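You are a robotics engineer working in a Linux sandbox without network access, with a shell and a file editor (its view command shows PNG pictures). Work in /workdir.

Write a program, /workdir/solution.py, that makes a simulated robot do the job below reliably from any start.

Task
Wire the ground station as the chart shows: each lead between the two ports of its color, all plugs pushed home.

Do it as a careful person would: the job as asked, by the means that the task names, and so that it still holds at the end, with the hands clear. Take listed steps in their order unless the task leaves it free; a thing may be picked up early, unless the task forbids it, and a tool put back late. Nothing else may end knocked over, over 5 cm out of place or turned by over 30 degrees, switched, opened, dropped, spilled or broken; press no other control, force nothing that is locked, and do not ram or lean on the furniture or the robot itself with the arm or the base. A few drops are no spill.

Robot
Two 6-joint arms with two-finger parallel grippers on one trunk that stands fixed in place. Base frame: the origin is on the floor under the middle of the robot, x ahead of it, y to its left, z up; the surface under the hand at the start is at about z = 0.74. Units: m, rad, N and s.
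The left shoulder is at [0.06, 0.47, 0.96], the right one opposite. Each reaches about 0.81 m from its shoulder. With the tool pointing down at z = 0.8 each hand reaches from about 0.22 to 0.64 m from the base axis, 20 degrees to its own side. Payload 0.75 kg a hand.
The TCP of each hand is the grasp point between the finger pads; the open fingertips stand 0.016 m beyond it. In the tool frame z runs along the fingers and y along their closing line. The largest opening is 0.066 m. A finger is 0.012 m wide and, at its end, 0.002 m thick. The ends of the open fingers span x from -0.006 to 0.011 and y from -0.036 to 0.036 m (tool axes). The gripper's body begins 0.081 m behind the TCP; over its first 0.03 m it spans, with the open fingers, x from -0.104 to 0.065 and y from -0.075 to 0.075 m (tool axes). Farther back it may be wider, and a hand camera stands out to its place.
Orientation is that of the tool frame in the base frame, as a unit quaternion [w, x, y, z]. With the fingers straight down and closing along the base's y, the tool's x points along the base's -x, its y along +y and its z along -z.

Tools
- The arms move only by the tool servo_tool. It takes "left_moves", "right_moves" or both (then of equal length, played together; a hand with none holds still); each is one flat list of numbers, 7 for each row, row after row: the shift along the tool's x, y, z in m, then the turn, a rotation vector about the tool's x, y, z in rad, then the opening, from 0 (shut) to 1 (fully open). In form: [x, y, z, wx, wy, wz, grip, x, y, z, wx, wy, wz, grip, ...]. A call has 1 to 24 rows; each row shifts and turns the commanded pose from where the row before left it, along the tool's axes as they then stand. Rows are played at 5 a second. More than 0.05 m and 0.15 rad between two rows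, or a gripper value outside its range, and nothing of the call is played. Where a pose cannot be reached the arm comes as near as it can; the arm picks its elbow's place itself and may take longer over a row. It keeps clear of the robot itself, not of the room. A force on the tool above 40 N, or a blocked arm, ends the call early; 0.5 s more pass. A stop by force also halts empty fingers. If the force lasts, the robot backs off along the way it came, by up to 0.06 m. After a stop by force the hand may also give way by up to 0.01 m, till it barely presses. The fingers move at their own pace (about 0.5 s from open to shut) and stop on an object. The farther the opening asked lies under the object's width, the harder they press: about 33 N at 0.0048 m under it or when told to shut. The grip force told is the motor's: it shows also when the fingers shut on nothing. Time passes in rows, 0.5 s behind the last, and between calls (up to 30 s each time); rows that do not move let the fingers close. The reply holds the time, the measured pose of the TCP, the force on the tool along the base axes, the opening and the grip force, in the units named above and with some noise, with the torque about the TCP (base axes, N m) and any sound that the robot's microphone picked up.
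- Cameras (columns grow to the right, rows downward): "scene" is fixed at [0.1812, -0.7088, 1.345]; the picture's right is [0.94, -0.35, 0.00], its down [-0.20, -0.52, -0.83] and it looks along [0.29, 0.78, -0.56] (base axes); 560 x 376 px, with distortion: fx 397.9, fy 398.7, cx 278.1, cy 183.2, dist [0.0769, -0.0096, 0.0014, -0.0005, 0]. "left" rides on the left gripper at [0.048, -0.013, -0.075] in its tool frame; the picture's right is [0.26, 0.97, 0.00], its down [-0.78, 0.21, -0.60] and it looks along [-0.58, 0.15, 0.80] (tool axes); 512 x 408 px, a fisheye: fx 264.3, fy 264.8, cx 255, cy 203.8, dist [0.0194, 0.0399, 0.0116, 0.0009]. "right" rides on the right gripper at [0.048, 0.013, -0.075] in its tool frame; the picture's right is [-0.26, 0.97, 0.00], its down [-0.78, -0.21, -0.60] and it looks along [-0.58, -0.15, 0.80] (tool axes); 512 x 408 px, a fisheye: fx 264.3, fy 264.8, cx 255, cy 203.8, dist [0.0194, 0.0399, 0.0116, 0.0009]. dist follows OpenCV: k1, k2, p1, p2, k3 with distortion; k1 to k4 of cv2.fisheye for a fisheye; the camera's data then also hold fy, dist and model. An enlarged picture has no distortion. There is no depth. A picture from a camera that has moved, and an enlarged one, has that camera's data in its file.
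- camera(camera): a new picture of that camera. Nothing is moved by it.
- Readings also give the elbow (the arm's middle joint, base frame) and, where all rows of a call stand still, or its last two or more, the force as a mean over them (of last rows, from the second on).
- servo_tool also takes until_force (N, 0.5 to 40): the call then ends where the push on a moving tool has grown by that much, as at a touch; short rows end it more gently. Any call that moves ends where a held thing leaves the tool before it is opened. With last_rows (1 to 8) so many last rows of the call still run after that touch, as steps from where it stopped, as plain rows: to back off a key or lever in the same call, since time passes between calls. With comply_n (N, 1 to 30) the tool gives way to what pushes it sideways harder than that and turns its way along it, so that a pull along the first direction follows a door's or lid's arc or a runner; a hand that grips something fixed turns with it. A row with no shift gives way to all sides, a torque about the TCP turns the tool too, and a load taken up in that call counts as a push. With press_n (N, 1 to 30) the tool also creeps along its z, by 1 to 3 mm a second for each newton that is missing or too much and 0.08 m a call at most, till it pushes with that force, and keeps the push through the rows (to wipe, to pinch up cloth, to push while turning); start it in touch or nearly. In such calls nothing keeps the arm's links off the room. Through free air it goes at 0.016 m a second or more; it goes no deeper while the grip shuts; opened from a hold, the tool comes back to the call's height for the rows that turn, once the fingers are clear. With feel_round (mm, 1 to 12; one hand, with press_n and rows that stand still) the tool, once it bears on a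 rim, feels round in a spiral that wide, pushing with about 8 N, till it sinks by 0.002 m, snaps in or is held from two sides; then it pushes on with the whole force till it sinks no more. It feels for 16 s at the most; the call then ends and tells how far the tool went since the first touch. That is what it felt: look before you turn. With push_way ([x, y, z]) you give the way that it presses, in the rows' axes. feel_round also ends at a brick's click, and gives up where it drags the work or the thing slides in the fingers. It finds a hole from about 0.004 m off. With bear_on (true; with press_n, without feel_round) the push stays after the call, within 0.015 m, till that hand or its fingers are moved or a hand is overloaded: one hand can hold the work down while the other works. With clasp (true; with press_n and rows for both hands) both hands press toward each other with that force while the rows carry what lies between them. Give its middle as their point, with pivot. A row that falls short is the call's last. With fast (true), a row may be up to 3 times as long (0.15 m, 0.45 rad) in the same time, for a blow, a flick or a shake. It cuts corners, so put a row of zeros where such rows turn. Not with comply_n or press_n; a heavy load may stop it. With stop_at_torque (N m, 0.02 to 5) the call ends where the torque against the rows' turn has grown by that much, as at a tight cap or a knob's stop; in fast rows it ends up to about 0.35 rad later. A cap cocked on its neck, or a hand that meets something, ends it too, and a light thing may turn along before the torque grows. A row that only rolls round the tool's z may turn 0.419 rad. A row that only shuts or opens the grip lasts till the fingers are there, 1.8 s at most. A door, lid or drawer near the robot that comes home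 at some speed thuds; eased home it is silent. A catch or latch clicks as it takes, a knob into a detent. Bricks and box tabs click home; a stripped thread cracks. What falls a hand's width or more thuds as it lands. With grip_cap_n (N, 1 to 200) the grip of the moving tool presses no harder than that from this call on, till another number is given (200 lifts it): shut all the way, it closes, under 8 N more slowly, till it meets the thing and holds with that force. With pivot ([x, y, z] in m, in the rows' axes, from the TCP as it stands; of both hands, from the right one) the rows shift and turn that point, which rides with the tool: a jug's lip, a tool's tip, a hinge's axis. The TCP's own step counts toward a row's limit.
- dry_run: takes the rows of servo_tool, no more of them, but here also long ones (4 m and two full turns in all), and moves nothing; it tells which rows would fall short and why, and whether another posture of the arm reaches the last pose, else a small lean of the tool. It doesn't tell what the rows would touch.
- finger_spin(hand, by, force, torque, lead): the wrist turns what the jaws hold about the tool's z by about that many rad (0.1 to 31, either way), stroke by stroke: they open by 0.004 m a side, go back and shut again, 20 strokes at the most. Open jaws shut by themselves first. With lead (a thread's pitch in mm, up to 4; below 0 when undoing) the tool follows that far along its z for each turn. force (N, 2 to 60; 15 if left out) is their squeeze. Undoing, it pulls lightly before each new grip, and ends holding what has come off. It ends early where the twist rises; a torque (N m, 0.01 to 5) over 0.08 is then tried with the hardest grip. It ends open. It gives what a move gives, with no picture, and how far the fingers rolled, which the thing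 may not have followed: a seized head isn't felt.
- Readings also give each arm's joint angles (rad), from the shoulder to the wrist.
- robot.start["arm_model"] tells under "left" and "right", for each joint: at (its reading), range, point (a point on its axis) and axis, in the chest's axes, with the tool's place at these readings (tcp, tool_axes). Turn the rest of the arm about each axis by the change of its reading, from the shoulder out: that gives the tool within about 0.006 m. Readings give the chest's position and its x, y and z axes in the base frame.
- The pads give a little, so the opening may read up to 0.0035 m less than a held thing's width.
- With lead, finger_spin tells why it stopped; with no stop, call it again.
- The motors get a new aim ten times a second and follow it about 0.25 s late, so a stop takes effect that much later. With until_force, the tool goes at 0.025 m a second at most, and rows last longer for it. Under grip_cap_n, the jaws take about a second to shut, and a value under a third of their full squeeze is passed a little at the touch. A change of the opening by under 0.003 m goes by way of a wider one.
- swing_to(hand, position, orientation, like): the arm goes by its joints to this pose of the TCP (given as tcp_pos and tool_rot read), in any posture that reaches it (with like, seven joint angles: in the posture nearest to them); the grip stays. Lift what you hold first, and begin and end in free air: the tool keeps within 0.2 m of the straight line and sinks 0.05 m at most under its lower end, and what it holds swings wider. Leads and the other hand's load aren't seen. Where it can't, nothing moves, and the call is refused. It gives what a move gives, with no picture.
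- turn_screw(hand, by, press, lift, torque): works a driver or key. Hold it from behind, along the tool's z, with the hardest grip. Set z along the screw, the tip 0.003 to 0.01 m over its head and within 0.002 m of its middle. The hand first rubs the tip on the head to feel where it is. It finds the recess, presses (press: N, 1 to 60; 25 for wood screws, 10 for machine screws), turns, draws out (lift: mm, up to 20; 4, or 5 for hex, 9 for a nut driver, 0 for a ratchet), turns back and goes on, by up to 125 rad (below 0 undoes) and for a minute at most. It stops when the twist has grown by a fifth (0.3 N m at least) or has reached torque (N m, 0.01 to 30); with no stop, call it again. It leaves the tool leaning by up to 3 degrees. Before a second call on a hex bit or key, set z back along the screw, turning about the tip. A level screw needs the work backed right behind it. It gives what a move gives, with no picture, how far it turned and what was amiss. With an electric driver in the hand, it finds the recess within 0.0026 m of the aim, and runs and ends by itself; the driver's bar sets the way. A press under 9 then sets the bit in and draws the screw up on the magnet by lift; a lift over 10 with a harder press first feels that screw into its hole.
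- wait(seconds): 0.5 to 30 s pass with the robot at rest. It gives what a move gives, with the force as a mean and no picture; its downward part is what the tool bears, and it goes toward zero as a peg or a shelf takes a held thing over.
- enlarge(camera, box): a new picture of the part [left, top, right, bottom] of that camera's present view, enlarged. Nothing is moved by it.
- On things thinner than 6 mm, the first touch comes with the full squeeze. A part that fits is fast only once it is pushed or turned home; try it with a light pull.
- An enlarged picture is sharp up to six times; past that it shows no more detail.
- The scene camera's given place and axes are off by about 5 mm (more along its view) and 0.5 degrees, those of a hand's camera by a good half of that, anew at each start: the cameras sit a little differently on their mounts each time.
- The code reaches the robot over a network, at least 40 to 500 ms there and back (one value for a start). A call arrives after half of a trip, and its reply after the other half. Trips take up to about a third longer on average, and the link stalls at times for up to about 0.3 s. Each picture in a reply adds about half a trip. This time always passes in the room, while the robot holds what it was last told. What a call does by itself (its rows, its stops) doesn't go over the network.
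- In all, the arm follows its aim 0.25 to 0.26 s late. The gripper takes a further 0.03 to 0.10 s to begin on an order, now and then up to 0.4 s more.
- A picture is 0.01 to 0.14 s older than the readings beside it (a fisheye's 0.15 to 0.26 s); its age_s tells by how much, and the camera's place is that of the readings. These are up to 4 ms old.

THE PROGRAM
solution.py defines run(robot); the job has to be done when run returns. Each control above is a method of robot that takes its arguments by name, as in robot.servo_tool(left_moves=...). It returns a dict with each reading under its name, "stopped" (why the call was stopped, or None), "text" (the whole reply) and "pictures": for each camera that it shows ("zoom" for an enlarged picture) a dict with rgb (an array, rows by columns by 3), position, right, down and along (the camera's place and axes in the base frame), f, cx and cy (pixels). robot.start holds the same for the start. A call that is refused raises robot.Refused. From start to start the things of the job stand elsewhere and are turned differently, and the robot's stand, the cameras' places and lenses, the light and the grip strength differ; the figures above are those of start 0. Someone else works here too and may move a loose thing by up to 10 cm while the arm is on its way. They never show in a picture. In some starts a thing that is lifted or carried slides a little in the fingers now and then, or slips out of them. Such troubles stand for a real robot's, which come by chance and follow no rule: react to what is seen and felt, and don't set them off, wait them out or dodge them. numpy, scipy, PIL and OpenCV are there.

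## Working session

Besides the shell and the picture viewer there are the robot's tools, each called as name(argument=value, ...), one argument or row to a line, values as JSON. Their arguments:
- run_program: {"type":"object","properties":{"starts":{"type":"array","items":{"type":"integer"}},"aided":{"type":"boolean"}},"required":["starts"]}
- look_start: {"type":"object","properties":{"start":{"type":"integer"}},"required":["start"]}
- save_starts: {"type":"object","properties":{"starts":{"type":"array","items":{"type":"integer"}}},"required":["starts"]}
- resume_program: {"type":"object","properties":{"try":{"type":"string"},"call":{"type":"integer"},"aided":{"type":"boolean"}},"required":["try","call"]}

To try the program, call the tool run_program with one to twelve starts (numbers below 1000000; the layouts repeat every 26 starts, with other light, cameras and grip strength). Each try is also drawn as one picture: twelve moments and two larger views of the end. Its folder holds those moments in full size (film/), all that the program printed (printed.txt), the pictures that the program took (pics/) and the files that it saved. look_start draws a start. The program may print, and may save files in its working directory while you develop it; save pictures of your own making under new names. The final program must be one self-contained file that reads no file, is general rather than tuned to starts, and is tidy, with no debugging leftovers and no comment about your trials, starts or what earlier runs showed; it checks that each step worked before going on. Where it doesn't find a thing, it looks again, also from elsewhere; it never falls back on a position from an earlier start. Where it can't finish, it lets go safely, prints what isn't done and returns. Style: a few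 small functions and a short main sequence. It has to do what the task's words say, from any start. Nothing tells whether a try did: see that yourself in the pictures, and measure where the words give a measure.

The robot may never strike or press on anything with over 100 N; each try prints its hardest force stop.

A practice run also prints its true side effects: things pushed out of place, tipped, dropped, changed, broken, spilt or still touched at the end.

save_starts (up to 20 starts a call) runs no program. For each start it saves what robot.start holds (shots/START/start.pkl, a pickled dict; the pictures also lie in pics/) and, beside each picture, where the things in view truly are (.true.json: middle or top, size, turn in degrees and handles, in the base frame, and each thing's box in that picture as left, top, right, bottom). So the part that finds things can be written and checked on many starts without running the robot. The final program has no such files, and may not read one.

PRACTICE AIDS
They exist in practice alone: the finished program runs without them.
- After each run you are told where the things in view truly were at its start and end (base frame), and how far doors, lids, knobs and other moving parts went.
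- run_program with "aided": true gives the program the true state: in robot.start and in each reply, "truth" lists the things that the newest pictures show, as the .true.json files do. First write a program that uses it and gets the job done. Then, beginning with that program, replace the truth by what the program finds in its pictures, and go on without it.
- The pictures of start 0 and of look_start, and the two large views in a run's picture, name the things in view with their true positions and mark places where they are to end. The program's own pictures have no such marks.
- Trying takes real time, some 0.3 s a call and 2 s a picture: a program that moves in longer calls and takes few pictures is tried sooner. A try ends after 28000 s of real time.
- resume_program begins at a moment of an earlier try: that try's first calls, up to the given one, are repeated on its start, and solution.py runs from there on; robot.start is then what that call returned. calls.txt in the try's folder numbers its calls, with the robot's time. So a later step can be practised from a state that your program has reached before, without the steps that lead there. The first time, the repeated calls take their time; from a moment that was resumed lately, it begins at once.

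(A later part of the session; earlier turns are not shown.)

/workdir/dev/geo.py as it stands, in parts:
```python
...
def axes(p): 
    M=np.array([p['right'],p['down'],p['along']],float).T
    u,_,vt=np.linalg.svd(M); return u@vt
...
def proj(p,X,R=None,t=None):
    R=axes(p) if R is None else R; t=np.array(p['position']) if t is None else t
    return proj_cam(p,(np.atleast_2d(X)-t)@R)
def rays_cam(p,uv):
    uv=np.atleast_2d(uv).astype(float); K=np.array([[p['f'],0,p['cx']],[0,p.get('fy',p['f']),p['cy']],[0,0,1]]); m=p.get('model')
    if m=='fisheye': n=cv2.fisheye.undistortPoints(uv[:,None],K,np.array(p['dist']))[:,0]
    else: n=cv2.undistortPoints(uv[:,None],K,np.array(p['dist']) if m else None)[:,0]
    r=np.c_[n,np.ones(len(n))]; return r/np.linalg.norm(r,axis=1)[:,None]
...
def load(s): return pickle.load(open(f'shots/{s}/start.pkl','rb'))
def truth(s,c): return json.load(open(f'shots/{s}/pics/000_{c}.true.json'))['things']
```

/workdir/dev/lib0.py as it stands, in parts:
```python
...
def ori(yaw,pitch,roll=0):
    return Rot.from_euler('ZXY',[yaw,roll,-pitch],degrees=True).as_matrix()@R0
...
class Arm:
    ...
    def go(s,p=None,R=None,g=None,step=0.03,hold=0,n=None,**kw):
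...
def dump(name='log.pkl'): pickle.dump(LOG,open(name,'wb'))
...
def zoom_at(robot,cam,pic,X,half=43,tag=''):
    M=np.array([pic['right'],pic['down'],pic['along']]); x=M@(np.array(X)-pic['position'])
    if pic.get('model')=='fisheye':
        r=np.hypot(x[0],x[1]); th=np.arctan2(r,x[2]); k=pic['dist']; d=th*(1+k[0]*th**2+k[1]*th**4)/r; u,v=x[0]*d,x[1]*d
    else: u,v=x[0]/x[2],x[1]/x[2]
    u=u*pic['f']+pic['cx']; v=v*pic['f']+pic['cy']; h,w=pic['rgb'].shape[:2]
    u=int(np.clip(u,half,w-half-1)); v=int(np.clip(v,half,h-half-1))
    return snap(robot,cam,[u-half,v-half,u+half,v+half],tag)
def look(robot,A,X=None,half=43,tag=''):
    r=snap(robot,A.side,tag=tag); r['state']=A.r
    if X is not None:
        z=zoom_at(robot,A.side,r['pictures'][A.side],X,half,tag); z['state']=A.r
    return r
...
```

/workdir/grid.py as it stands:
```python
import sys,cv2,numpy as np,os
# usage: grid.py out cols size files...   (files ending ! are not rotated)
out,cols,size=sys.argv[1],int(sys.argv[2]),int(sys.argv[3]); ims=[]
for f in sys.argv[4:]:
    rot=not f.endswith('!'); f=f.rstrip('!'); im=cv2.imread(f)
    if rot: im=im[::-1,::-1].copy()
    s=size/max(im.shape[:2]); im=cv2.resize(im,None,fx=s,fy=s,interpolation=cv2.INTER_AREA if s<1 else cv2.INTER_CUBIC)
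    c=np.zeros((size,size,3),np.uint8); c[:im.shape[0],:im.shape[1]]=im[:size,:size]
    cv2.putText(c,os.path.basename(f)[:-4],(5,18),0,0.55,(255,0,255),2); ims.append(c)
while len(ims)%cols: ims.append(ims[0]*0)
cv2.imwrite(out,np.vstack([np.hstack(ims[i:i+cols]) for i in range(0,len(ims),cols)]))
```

View /workdir/v/a.png

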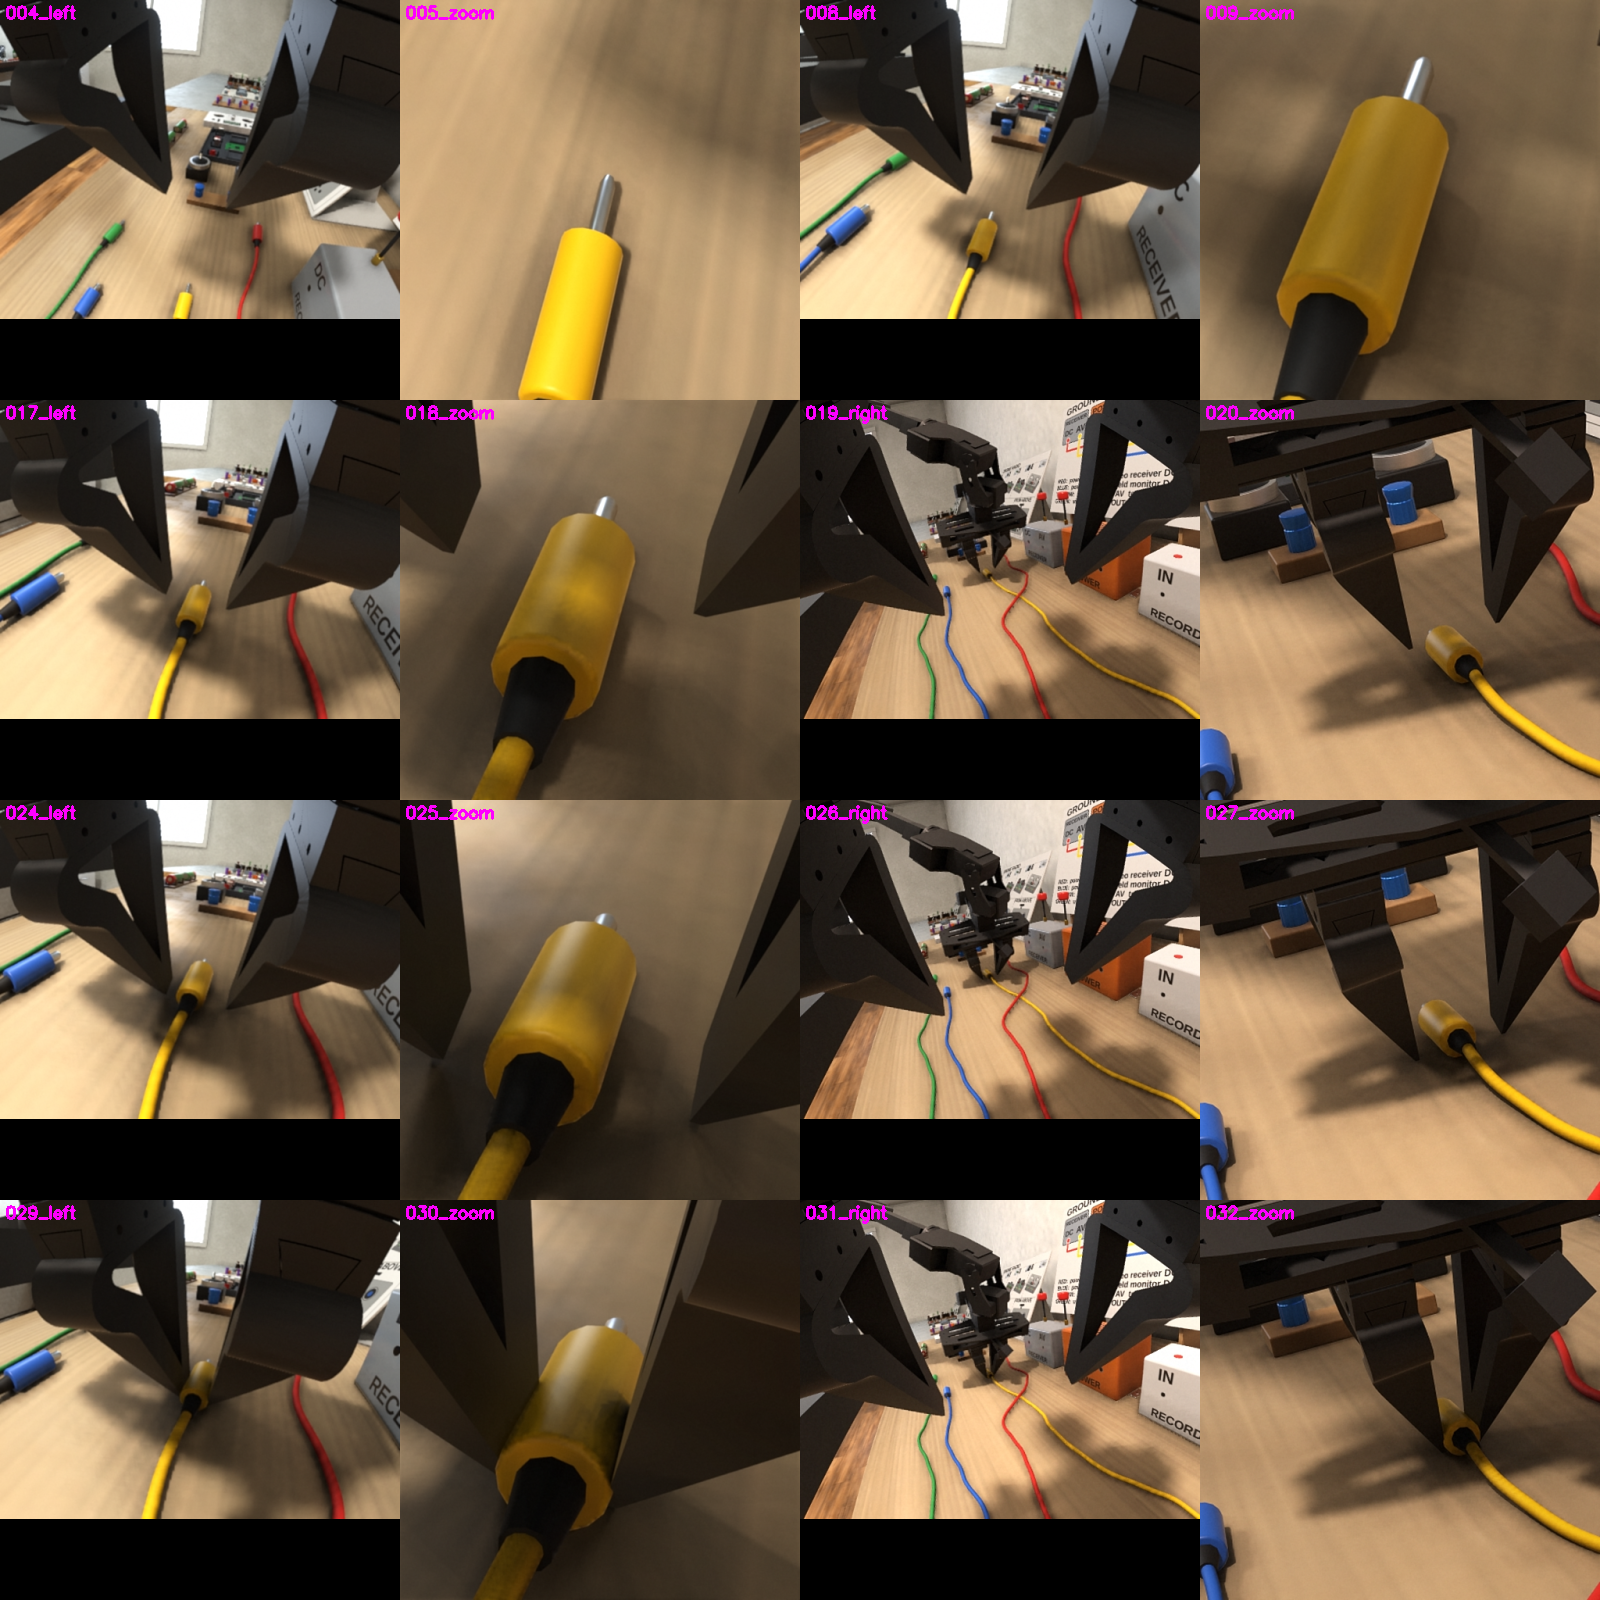

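View /workdir/v/b.png

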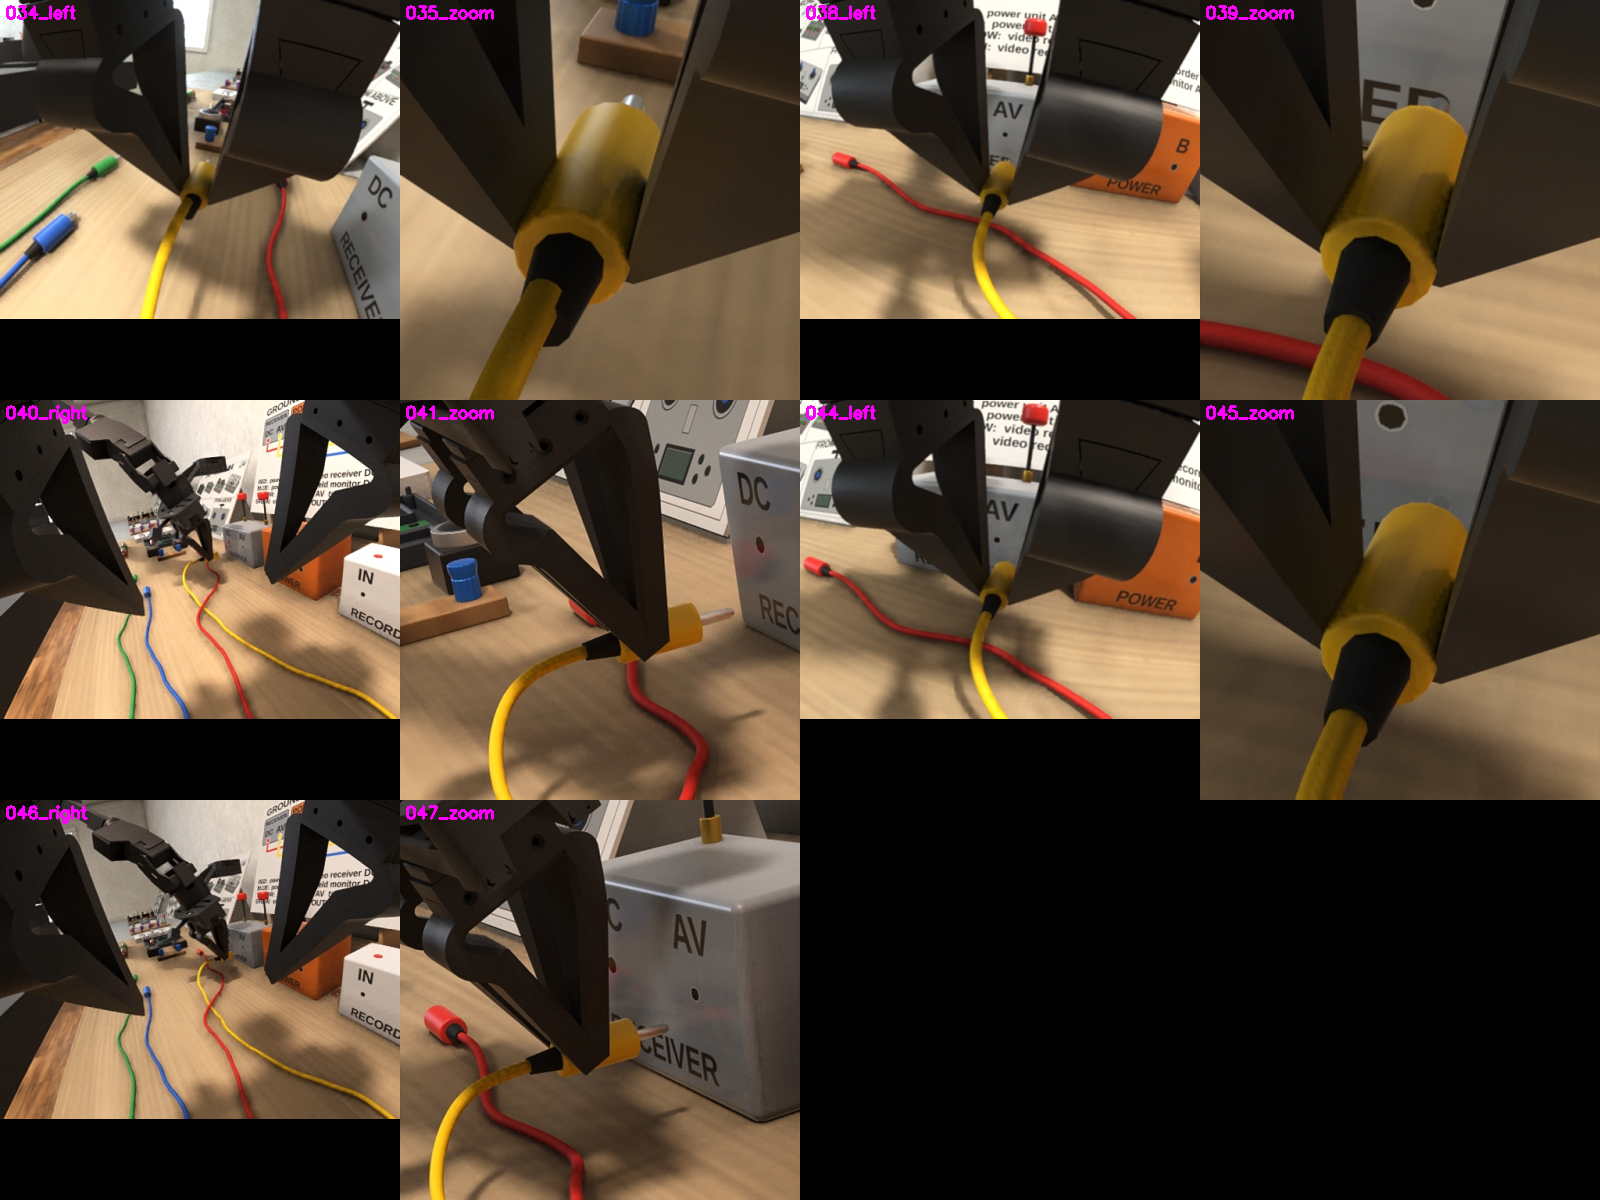

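```bash
cd /workdir; cat > dev/e3.py <<'E'
def still(A): A.go(hold=2)
def run(robot):
    L=Arm(robot,'left'); Rr=Arm(robot,'right')
    Rr.go([0.3,-0.3,0.98],ori(0,0))
    for P in ([0.417,0.247,0.7465],[0.33,0.217,0.7465]):
        P=np.array(P)
        L.go(P+[0.045,0,0.08],ori(0,-5)); still(L); look(robot,L,P,50,'plug')
    for y,dz,pit in [(0.225,0.06,30),(0.225,0.02,40),(0.16,0.06,30),(0.095,0.06,30),(0.095,0.02,40),(0.04,0.06,30)]:
        L.go([0.46,y,0.78+dz],ori(0,pit)); still(L); look(robot,L,[0.55,y,0.775],85,'face')
    L.go([0.35,0.3,0.98],ori(0,0))
    for y,dz,pit in [(-0.035,0.06,30),(-0.035,0.02,40),(-0.1,0.06,30),(-0.17,0.06,30),(-0.17,0.02,40)]:
        Rr.go([0.45,y,0.78+dz],ori(0,pit)); still(Rr); look(robot,Rr,[0.55,y,0.775],85,'face')
    for y in [0.25,0.12,0,-0.15]:
        zoom_at(robot,'scene',robot.start['pictures']['scene'],[0.55,y,0.79],47,'scene')
    dump()
E
cat dev/lib0.py dev/e3.py > solution.py
```

```text
(no output)
```

run_program(
  starts=[0],
  aided=true,
)

```text
start 0: the program ran to its end; ended at 40 s after 58 calls; force stops 0; side effects: none; picture: runs/006_start0/film.png
truly, at the start (base frame, m): red lead middle [0.43, 0.129, 0.744]; red plug middle [0.488, 0.363, 0.746], turned 177.0 degrees; red plug middle [0.369, -0.104, 0.746], turned 178.0 degrees; blue lead middle [0.315, -0.03, 0.743]; blue plug middle [0.33, 0.217, 0.746], turned 177.0 degrees; blue plug middle [0.303, -0.277, 0.746], turned 177.0 degrees; yellow lead middle [0.439, -0.002, 0.743]; yellow plug middle [0.417, 0.247, 0.746], turned -179.0 degrees; yellow plug middle [0.458, -0.251, 0.746], turned -176.0 degrees; green lead middle [0.284, 0.059, 0.743]; green plug middle [0.311, 0.308, 0.746], turned 174.0 degrees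; green plug middle [0.256, -0.189, 0.746], turned 174.0 degrees; blue stick end middle [0.395, 0.415, 0.759], turned -90.0 degrees; blue stick end middle [0.445, 0.415, 0.759], turned -90.0 degrees; peg block middle [0.42, 0.415, 0.747], turned -90.0 degrees; wiring chart middle [0.706, 0.129, 0.923], turned -89.0 degrees
truly, at the end (base frame, m): red lead middle [0.43, 0.129, 0.744]; red plug middle [0.488, 0.363, 0.746], turned 177.0 degrees; red plug middle [0.369, -0.104, 0.746], turned 178.0 degrees; blue lead middle [0.315, -0.03, 0.743]; blue plug middle [0.33, 0.217, 0.746], turned 177.0 degrees; blue plug middle [0.303, -0.277, 0.746], turned 177.0 degrees; yellow lead middle [0.439, -0.002, 0.743]; yellow plug middle [0.417, 0.247, 0.746], turned -179.0 degrees; yellow plug middle [0.458, -0.251, 0.746], turned -176.0 degrees; green lead middle [0.284, 0.059, 0.743]; green plug middle [0.311, 0.308, 0.746], turned 174.0 degrees; green plug middle [0.256, -0.189, 0.746], turned 174.0 degrees; blue stick end middle [0.445, 0.415, 0.759], turned -90.0 degrees; peg block middle [0.42, 0.415, 0.747], turned -90.0 degrees; stick gimbal middle [0.465, 0.485, 0.762], turned -90.0 degrees; wiring chart middle [0.706, 0.129, 0.923], turned -89.0 degrees
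7, 0.7] w 0.0659 []
t=13.0 left cmd [0.46  0.225 0.8  ] err mm [ 4.5 -1.6  4.9] rot deg [-0.6658 -0.6025  0.4892] F [0.4, 0.1, 0.2] w 0.0659 []
t=14.3 left cmd [0.46 0.16 0.84] err mm [0.6 2.7 2.7] rot deg [-0.0593 -0.4901  0.2213] F [-2.0, 1.9, 0.1] w 0.0659 []
t=15.5 left cmd [0.46 0.16 0.84] err mm [0.  2.  2.3] rot deg [-0.1482 -0.1285  0.5532] F [-1.2, 0.9, 0.1] w 0.0659 []
t=16.8 left cmd [0.46  0.095 0.84 ] err mm [-0.6  2.3  2.6] rot deg [-0.089  -0.2689  0.3322] F [-2.6, 2.4, 0.1] w 0.0659 []
t=18.0 left cmd [0.46  0.095 0.84 ] err mm [-0.3  1.9  2.8] rot deg [-0.1187 -0.2689  0.4429] F [-2.4, 2.6, 0.6] w 0.0659 []
t=19.1 left cmd [0.46  0.095 0.8  ] err mm [ 3.3 -0.5  7.4] rot deg [-0.4115 -0.1327  0.4602] F [1.0, -0.6, 0.8] w 0.0659 []
t=20.2 left cmd [0.46  0.095 0.8  ] err mm [ 3.9 -0.1  7. ] rot deg [-0.2253 -0.495   0.2839] F [1.1, 0.2, 1.0] w 0.0659 []
t=21.5 left cmd [0.46 0.04 0.84] err mm [1.8 1.7 2.8] rot deg [ 0.0217 -0.2689  0.3618] F [-0.6, 2.9, 0.8] w 0.0659 []
t=22.7 left cmd [0.46 0.04 0.84] err mm [1.5 1.2 2.9] rot deg [-0.0376 -0.0178  0.583 ] F [-2.0, 2.9, 0.5] w 0.0659 []
t=25.6 left cmd [0.35 0.3  0.98] err mm [ 1.4 -4.6 -1.7] rot deg [-0.4584 -0.1146  0.3438] F [1.3, -1.5, 0.7] w 0.0659 []
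t=28.5 right cmd [ 0.45  -0.035  0.84 ] err mm [-0.4 -2.7 -0.2] rot deg [-0.3538  0.5654 -0.4508] F [-1.7, -3.8, 0.5] w 0.0659 []
t=29.7 right cmd [ 0.45  -0.035  0.84 ] err mm [ 0.6 -1.8 -0. ] rot deg [-0.3538  0.4545 -0.4507] F [-2.1, -4.2, 1.1] w 0.0659 []
t=30.8 right cmd [ 0.45  -0.035  0.8  ] err mm [2.5 2.2 7.2] rot deg [ 0.6267  0.1219 -0.3817] F [0.0, 0.2, 0.4] w 0.0659 []
t=31.9 right cmd [ 0.45  -0.035  0.8  ] err mm [2.9 1.7 6.4] rot deg [ 0.5877 -0.1327 -0.274 ] F [0.9, 1.6, 0.2] w 0.0659 []
t=33.2 right cmd [ 0.45 -0.1   0.84] err mm [ 0.9  2.4 -5.9] rot deg [-0.4131  0.0929 -0.2294] F [1.9, 2.6, -0.8] w 0.0659 []
t=34.4 right cmd [ 0.45 -0.1   0.84] err mm [ 0.1  2.4 -6.5] rot deg [-0.413   0.3438 -0.2292] F [2.0, 3.7, -1.4] w 0.0659 []
t=35.7 right cmd [ 0.45 -0.17  0.84] err mm [-0.5  2.2 -4.6] rot deg [-0.2134  0.4545 -0.5317] F [1.7, 1.5, -0.6] w 0.0659 []
t=36.8 right cmd [ 0.45 -0.17  0.84] err mm [-0.9  2.  -5.1] rot deg [-0.162   0.4546 -0.2807] F [2.2, 2.7, -1.3] w 0.0659 []
t=38.0 right cmd [ 0.45 -0.17  0.8 ] err mm [3.5 1.1 7.3] rot deg [ 0.852   0.1219 -0.6655] F [1.2, -0.1, 0.7] w 0.0659 []
t=39.1 right cmd [ 0.45 -0.17  0.8 ] err mm [3.8 1.2 6.8] rot deg [ 0.6269 -0.1327 -0.3817] F [1.0, 0.5, 0.7] w 0.0659 []
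```

```bash
cd /workdir; P=runs/006_start0/pics; python3 grid.py v/a.png 4 400 $(ls $P/*zoom.png)
```

```text
(no output)
```

View /workdir/v/a.png

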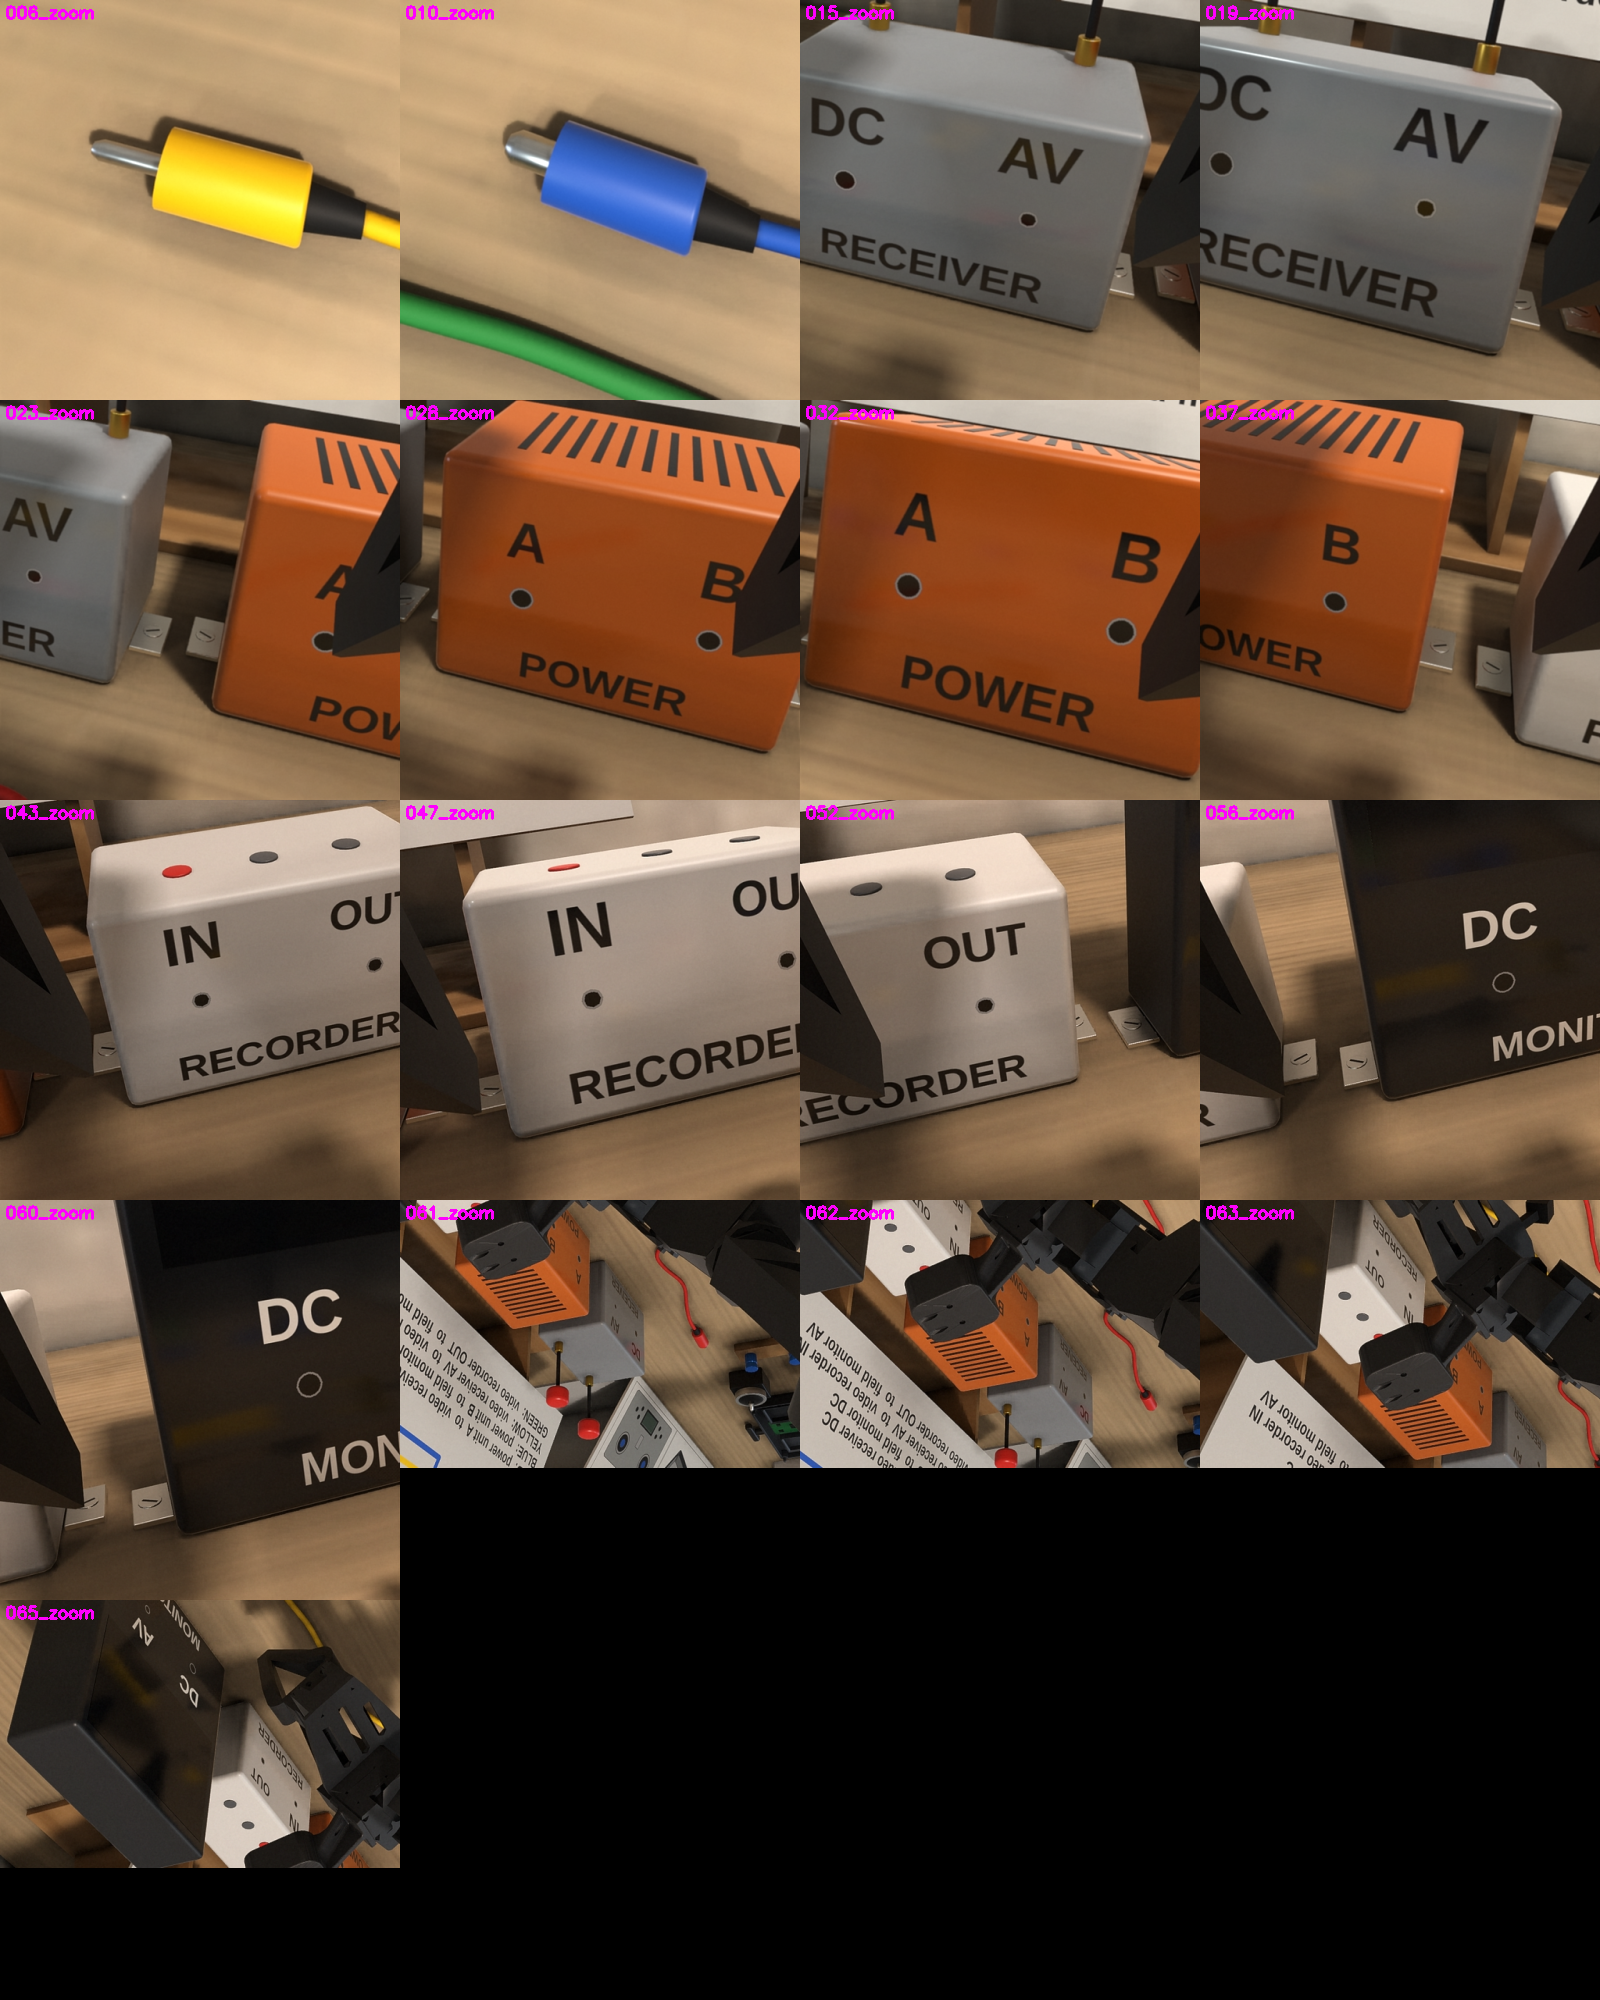

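```bash
cd /workdir; cat >> dev/geo.py <<'E'
from scipy.ndimage import map_coordinates
def loadpic(run,name):
    p=json.load(open(f'{run}/pics/{name}.json')); p['rgb']=cv2.imread(f'{run}/pics/{name}.png')[:,:,::-1].copy()
    for k in ['position','right','down','along']: p[k]=np.array(p[k])
    return p
def ring_px(p,uv,rmax):
    g=cv2.GaussianBlur(p['rgb'].astype(np.float32).mean(2),(0,0),0.8); c=np.array(uv,float)
    for it in range(4):
        a=np.linspace(0,2*np.pi,48,endpoint=False); r=np.arange(2,rmax,0.1)
        xs=c[0]+np.outer(np.cos(a),r); ys=c[1]+np.outer(np.sin(a),r)
        v=map_coordinates(g,[ys,xs],order=3); k=np.gradient(v,axis=1).argmax(1)
        pts=np.c_[xs[range(48),k],ys[range(48),k]].astype(np.float32)
        e=cv2.fitEllipse(pts); c=np.array(e[0])
    return c,e[1]
E
cat > dev/a2.py <<'E'
from geo import *
run='runs/006_start0'
obs={'015':(2,0,{0:(845,180),1:(1028,219)}),'019':(3,0,{0:(1221,163),1:(1425,208)}),'023':(0,1,{1:(34,576)}),'028':(1,1,{2:(521,598),3:(709,641)}),'032':(2,1,{2:(908,586),3:(1121,631)}),'037':(3,1,{3:(1335,602)}),
'043':(0,2,{4:(202,1000),5:(374,964)}),'047':(1,2,{4:(592,999),5:(786,960)}),'052':(2,2,{5:(985,1005)}),'056':(3,2,{6:(1503,982)}),'060':(0,3,{6:(309,1385)})}
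D=[]
for n,(cx,cy,d) in obs.items():
    p=loadpic(run,n+'_zoom'); h,w=p['rgb'].shape[:2]
    for k,(u,v) in d.items():
        u=w-1-(u-cx*400)*w/400; v=h-1-(v-cy*400)*w/400
        c,ax=ring_px(p,(u,v),20); D.append((p,k,c,ax,n)); 
def cam(p,e):
    R=axes(p); return R@Rot.from_rotvec(e[:3]).as_matrix(), p['position']+R@e[3:]
for name,ks in [('left',[0,1,2,3]),('right',[4,5,6])]:
    DD=[d for d in D if d[1] in ks]
    def unpack(v): return v[:6],{k:np.array([v[6],v[8+i],v[7]]) for i,k in enumerate(ks)}
    def f(v):
        e,P=unpack(v); r=[(proj(p,P[k],*cam(p,e))[0]-c) for p,k,c,ax,n in DD]
        return np.r_[np.ravel(r),e[3:]/0.003]
    o=least_squares(f,np.r_[np.zeros(6),0.55,0.775,[0.25-0.065*k for k in ks]]); e,P=unpack(o.x)
    print(name,np.degrees(e[:3]),e[3:],P)
    for (p,k,c,ax,n),r in zip(DD,o.fun[:-3].reshape(-1,2)):
        R,t=cam(p,e); z=((P[k]-t)@R)[2]; print(n,k,r.round(1),'mm',(r*z/p['f']*1000).round(2),'diam',np.array(ax)*z/p['f']*1000,'z',z.round(3))
E
python3 dev/a2.py; python3 grid.py v/a.png 2 900 runs/006_start0/pics/006_zoom.png! runs/006_start0/pics/010_zoom.png!; cat runs/006_start0/pics/006_zoom.json runs/006_start0/pics/010_zoom.json
```

```text
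left [-0.6859  4.2577  1.8538] [ 0.0008 -0.0039  0.0032] {0: array([0.526 , 0.2862, 0.7744]), 1: array([0.526 , 0.2255, 0.7744]), 2: array([0.526 , 0.13  , 0.7744]), 3: array([0.526 , 0.0705, 0.7744])}
015 0 [ 1.7 -1.8] mm [ 0.44 -0.47] diam [5.1092 6.5047] z 0.183
015 1 [ 3.4 -4. ] mm [ 0.81 -0.94] diam [3.5129 4.4712] z 0.169
019 0 [-0.6 -2.4] mm [-0.15 -0.54] diam [5.8504 6.5304] z 0.166
019 1 [-0.1 -1.7] mm [-0.02 -0.35] diam [4.0228 4.4607] z 0.152
023 1 [-2.5  0.4] mm [-0.66  0.12] diam [3.4731 4.4874] z 0.187
028 2 [-1.  2.] mm [-0.26  0.5 ] diam [5.1857 6.4563] z 0.18
028 3 [-0.5 -0. ] mm [-0.12 -0.01] diam [5.1334 6.5472] z 0.166
032 2 [0.1 1.7] mm [0.03 0.37] diam [5.9018 6.4398] z 0.161
032 3 [-2.1  1.8] mm [-0.43  0.37] diam [5.7955 6.4873] z 0.147
037 3 [2. 4.] mm [0.49 1.  ] diam [5.1934 6.4636] z 0.178
right [ 9.0308  7.0761 -1.4074] [0.002  0.0017 0.0012] {4: array([ 0.5215, -0.0022,  0.7609]), 5: array([ 0.5215, -0.0614,  0.7609]), 6: array([ 0.5215, -0.1717,  0.7609])}
043 4 [-1.   0.2] mm [-0.27  0.06] diam [3.878  4.8673] z 0.19
043 5 [ 1.4 -2.1] mm [ 0.36 -0.55] diam [3.5143 4.5527] z 0.19
047 4 [-0.1 -5.3] mm [-0.03 -1.21] diam [4.3538 4.8184] z 0.169
047 5 [-2.  -3.3] mm [-0.46 -0.76] diam [3.8957 4.4314] z 0.169
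052 5 [-0.   1.3] mm [-0.    0.34] diam [3.9286 4.8957] z 0.187
056 6 [-0.4  0.4] mm [-0.1  0.1] diam [5.3752 6.6459] z 0.189
060 6 [2.3 8.7] mm [0.52 2.  ] diam [6.0146 6.6311] z 0.168
{"position": [0.4179, 0.234, 0.9066], "right": [-0.2617, 0.965, 0.0177], "down": [0.8229, 0.2136, 0.5265], "along": [0.5043, 0.1524, -0.85], "f": 985.9, "cx": 177.6, "cy": 875.8, "age_s": 0.213}{"position": [0.3357, 0.2034, 0.9007], "right": [-0.2532, 0.9671, 0.0243], "down": [0.8287, 0.2038, 0.5212], "along": [0.4991, 0.152, -0.8531], "f": 960.8, "cx": 169.8, "cy": 891.2, "age_s": 0.218}
```

View /workdir/v/a.png

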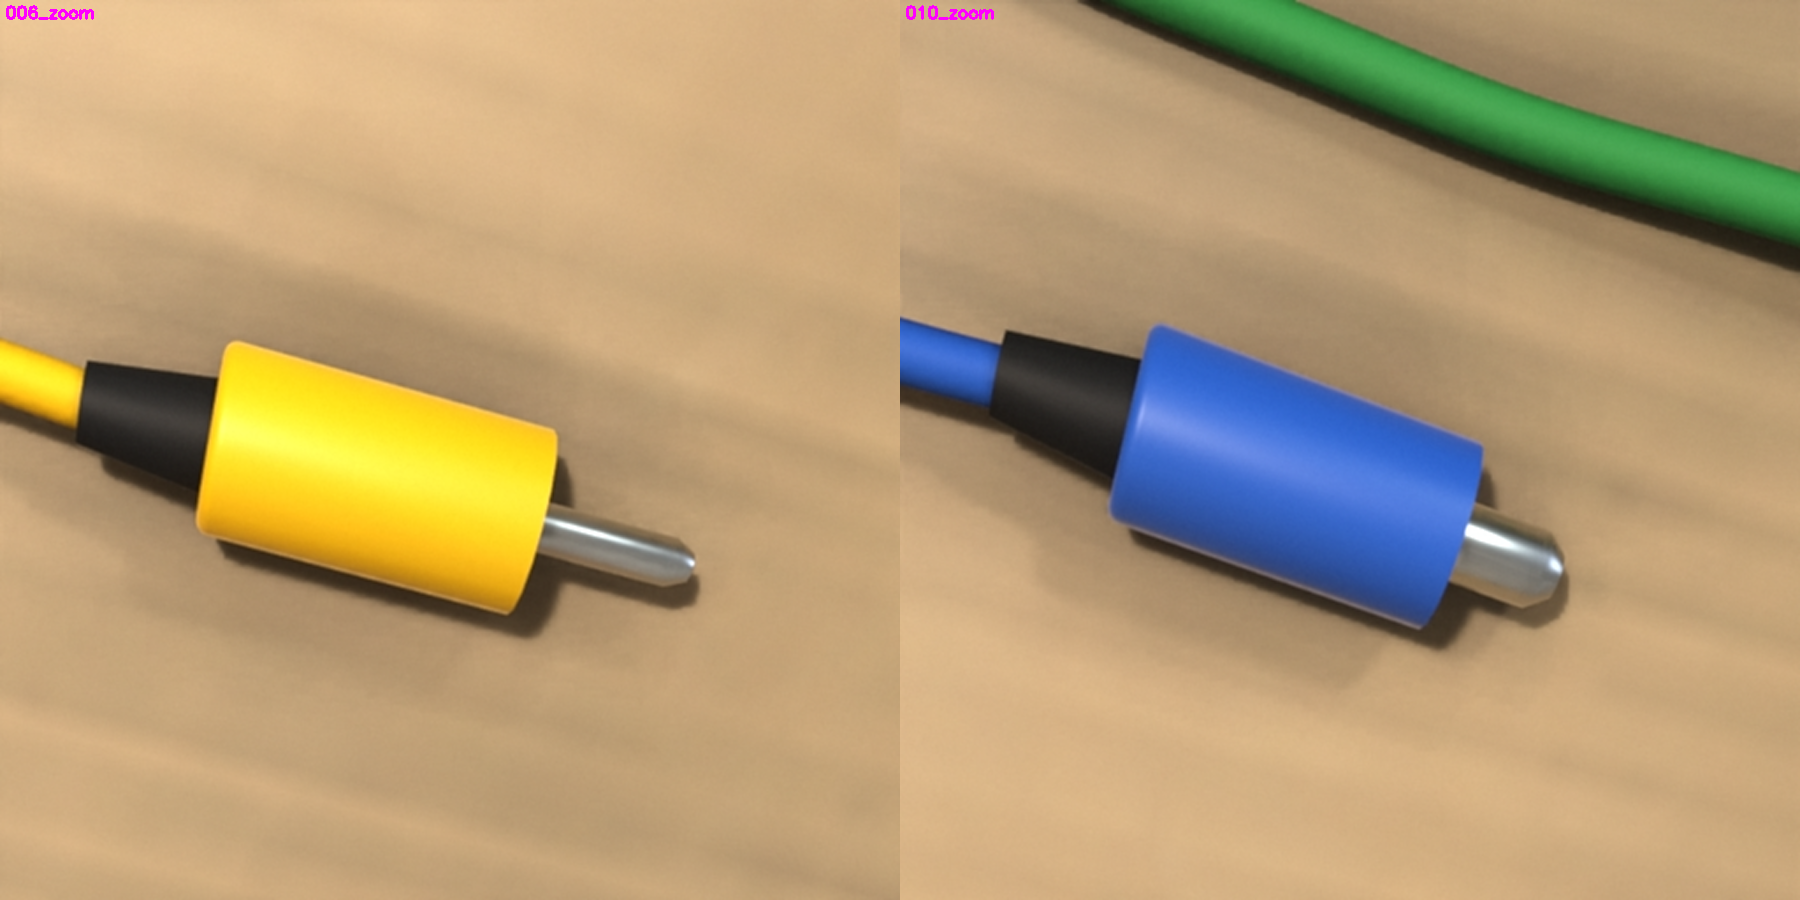

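```bash
cd /workdir; cat > dev/a3.py <<'E'
from geo import *
run='runs/006_start0'
def hit(p,uv,z):
    R=axes(p); d=rays_cam(p,uv)@R.T; t=p['position']; return t+d*((z-t[2])/d[:,2])[:,None]
s=512/900
for n,off,pts in [('006',0,dict(b0a=(88,361),b0b=(76,441),b1a=(219,378),b1b=(198,492),ra=(226,340),rb=(195,531),fa=(557,430),fb=(511,614),tip=(695,568),ta=(680,540),tb=(670,586))),('010',900,dict(b0a=(1006,330),b0b=(989,413),b1a=(1142,360),b1b=(1113,479),ra=(1151,322),rb=(1108,517),fa=(1484,445),fb=(1422,630),tip=(1564,575),ta=(1548,535),tb=(1527,607)))]:
    p=loadpic(run,n+'_zoom'); P={k:hit(p,[((u-off)*s,v*s)],0.7465)[0]*1000 for k,(u,v) in pts.items()}
    o=(P['ra']+P['rb'])/2; a=(P['fa']+P['fb'])/2-o; a/=np.linalg.norm(a); b=np.cross([0,0,1],a)
    print({k:(round((v-o)@a,2),round((v-o)@b,2)) for k,v in P.items()})
# faces rectified from the start pictures with poses from the truth
rows=[]
for s in range(26):
    d=load(s); peg=None
    for c in ['left','right','scene']:
        for t in truth(s,c):
            if t['name']=='peg block': peg=t['centre'][1]-0.415
    best=[]
    for c in ['left','right']:
        p=d['pictures'][c]; X=[];U=[]
        for t in truth(s,c):
            if 'box' in t and ('plug' in t['name'] or 'stick end' in t['name']):
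                b=t['box']; u=[(b[0]+b[2])/2,(b[1]+b[3])/2]
                if -20<u[0]<530 and -20<u[1]<430: X.append(t['centre']);U.append(u)
        X=np.array(X);U=np.array(U); R=axes(p); t0=np.array(p['position'])
        f=lambda v: np.r_[(proj(p,X,Rot.from_rotvec(v[:3]).as_matrix()@R,t0+v[3:])-U).ravel(),v[3:]/0.005]
        v=least_squares(f,np.zeros(6),loss='soft_l1').x
        ys=np.arange(0.36,-0.0,-0.0005) if c=='left' else np.arange(0.08,-0.32,-0.0005)
        Y,Z=np.meshgrid(ys+(peg or 0),np.arange(0.815,0.73,-0.0005)); 
        uv=proj(p,np.c_[np.full(Y.size,0.53),Y.ravel(),Z.ravel()],Rot.from_rotvec(v[:3]).as_matrix()@R,t0+v[3:]).astype(np.float32).reshape(*Y.shape,2)
        im=cv2.remap(p['rgb'],uv,None,cv2.INTER_CUBIC)
        for y in [0.285,0.225,0.13,0.07,0,-0.06,-0.17,-0.23]: cv2.circle(im,(int((ys[0]-y)*2000),80),12,(0,255,0),1)
        best.append(im)
    im=np.hstack(best); cv2.putText(im,f'{s} {peg}',(5,20),0,0.6,(255,0,255),2); rows.append(im)
cv2.imwrite('v/a.png',np.vstack(rows[:10])[:,:,::-1]); cv2.imwrite('v/b.png',np.vstack(rows[13:23])[:,:,::-1])
E
python3 dev/a3.py
```

```text
{'b0a': (np.float64(-10.03), np.float64(2.8)), 'b0b': (np.float64(-10.14), np.float64(-2.52)), 'b1a': (np.float64(-0.08), np.float64(3.96)), 'b1b': (np.float64(-0.24), np.float64(-3.76)), 'ra': (np.float64(-0.02), np.float64(6.43)), 'rb': (np.float64(0.02), np.float64(-6.43)), 'fa': (np.float64(26.26), np.float64(6.5)), 'fb': (np.float64(26.31), np.float64(-6.5)), 'tip': (np.float64(39.95), np.float64(-0.04)), 'ta': (np.float64(38.11), np.float64(1.56)), 'tb': (np.float64(38.39), np.float64(-1.71))}
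{'b0a': (np.float64(-10.19), np.float64(2.77)), 'b0b': (np.float64(-10.23), np.float64(-2.53)), 'b1a': (np.float64(-0.1), np.float64(3.96)), 'b1b': (np.float64(-0.19), np.float64(-3.85)), 'ra': (np.float64(-0.09), np.float64(6.36)), 'rb': (np.float64(0.09), np.float64(-6.36)), 'fa': (np.float64(26.33), np.float64(6.48)), 'fb': (np.float64(26.19), np.float64(-6.48)), 'tip': (np.float64(35.62), np.float64(0.34)), 'ta': (np.float64(33.34), np.float64(2.48)), 'tb': (np.float64(33.66), np.float64(-2.55))}
```

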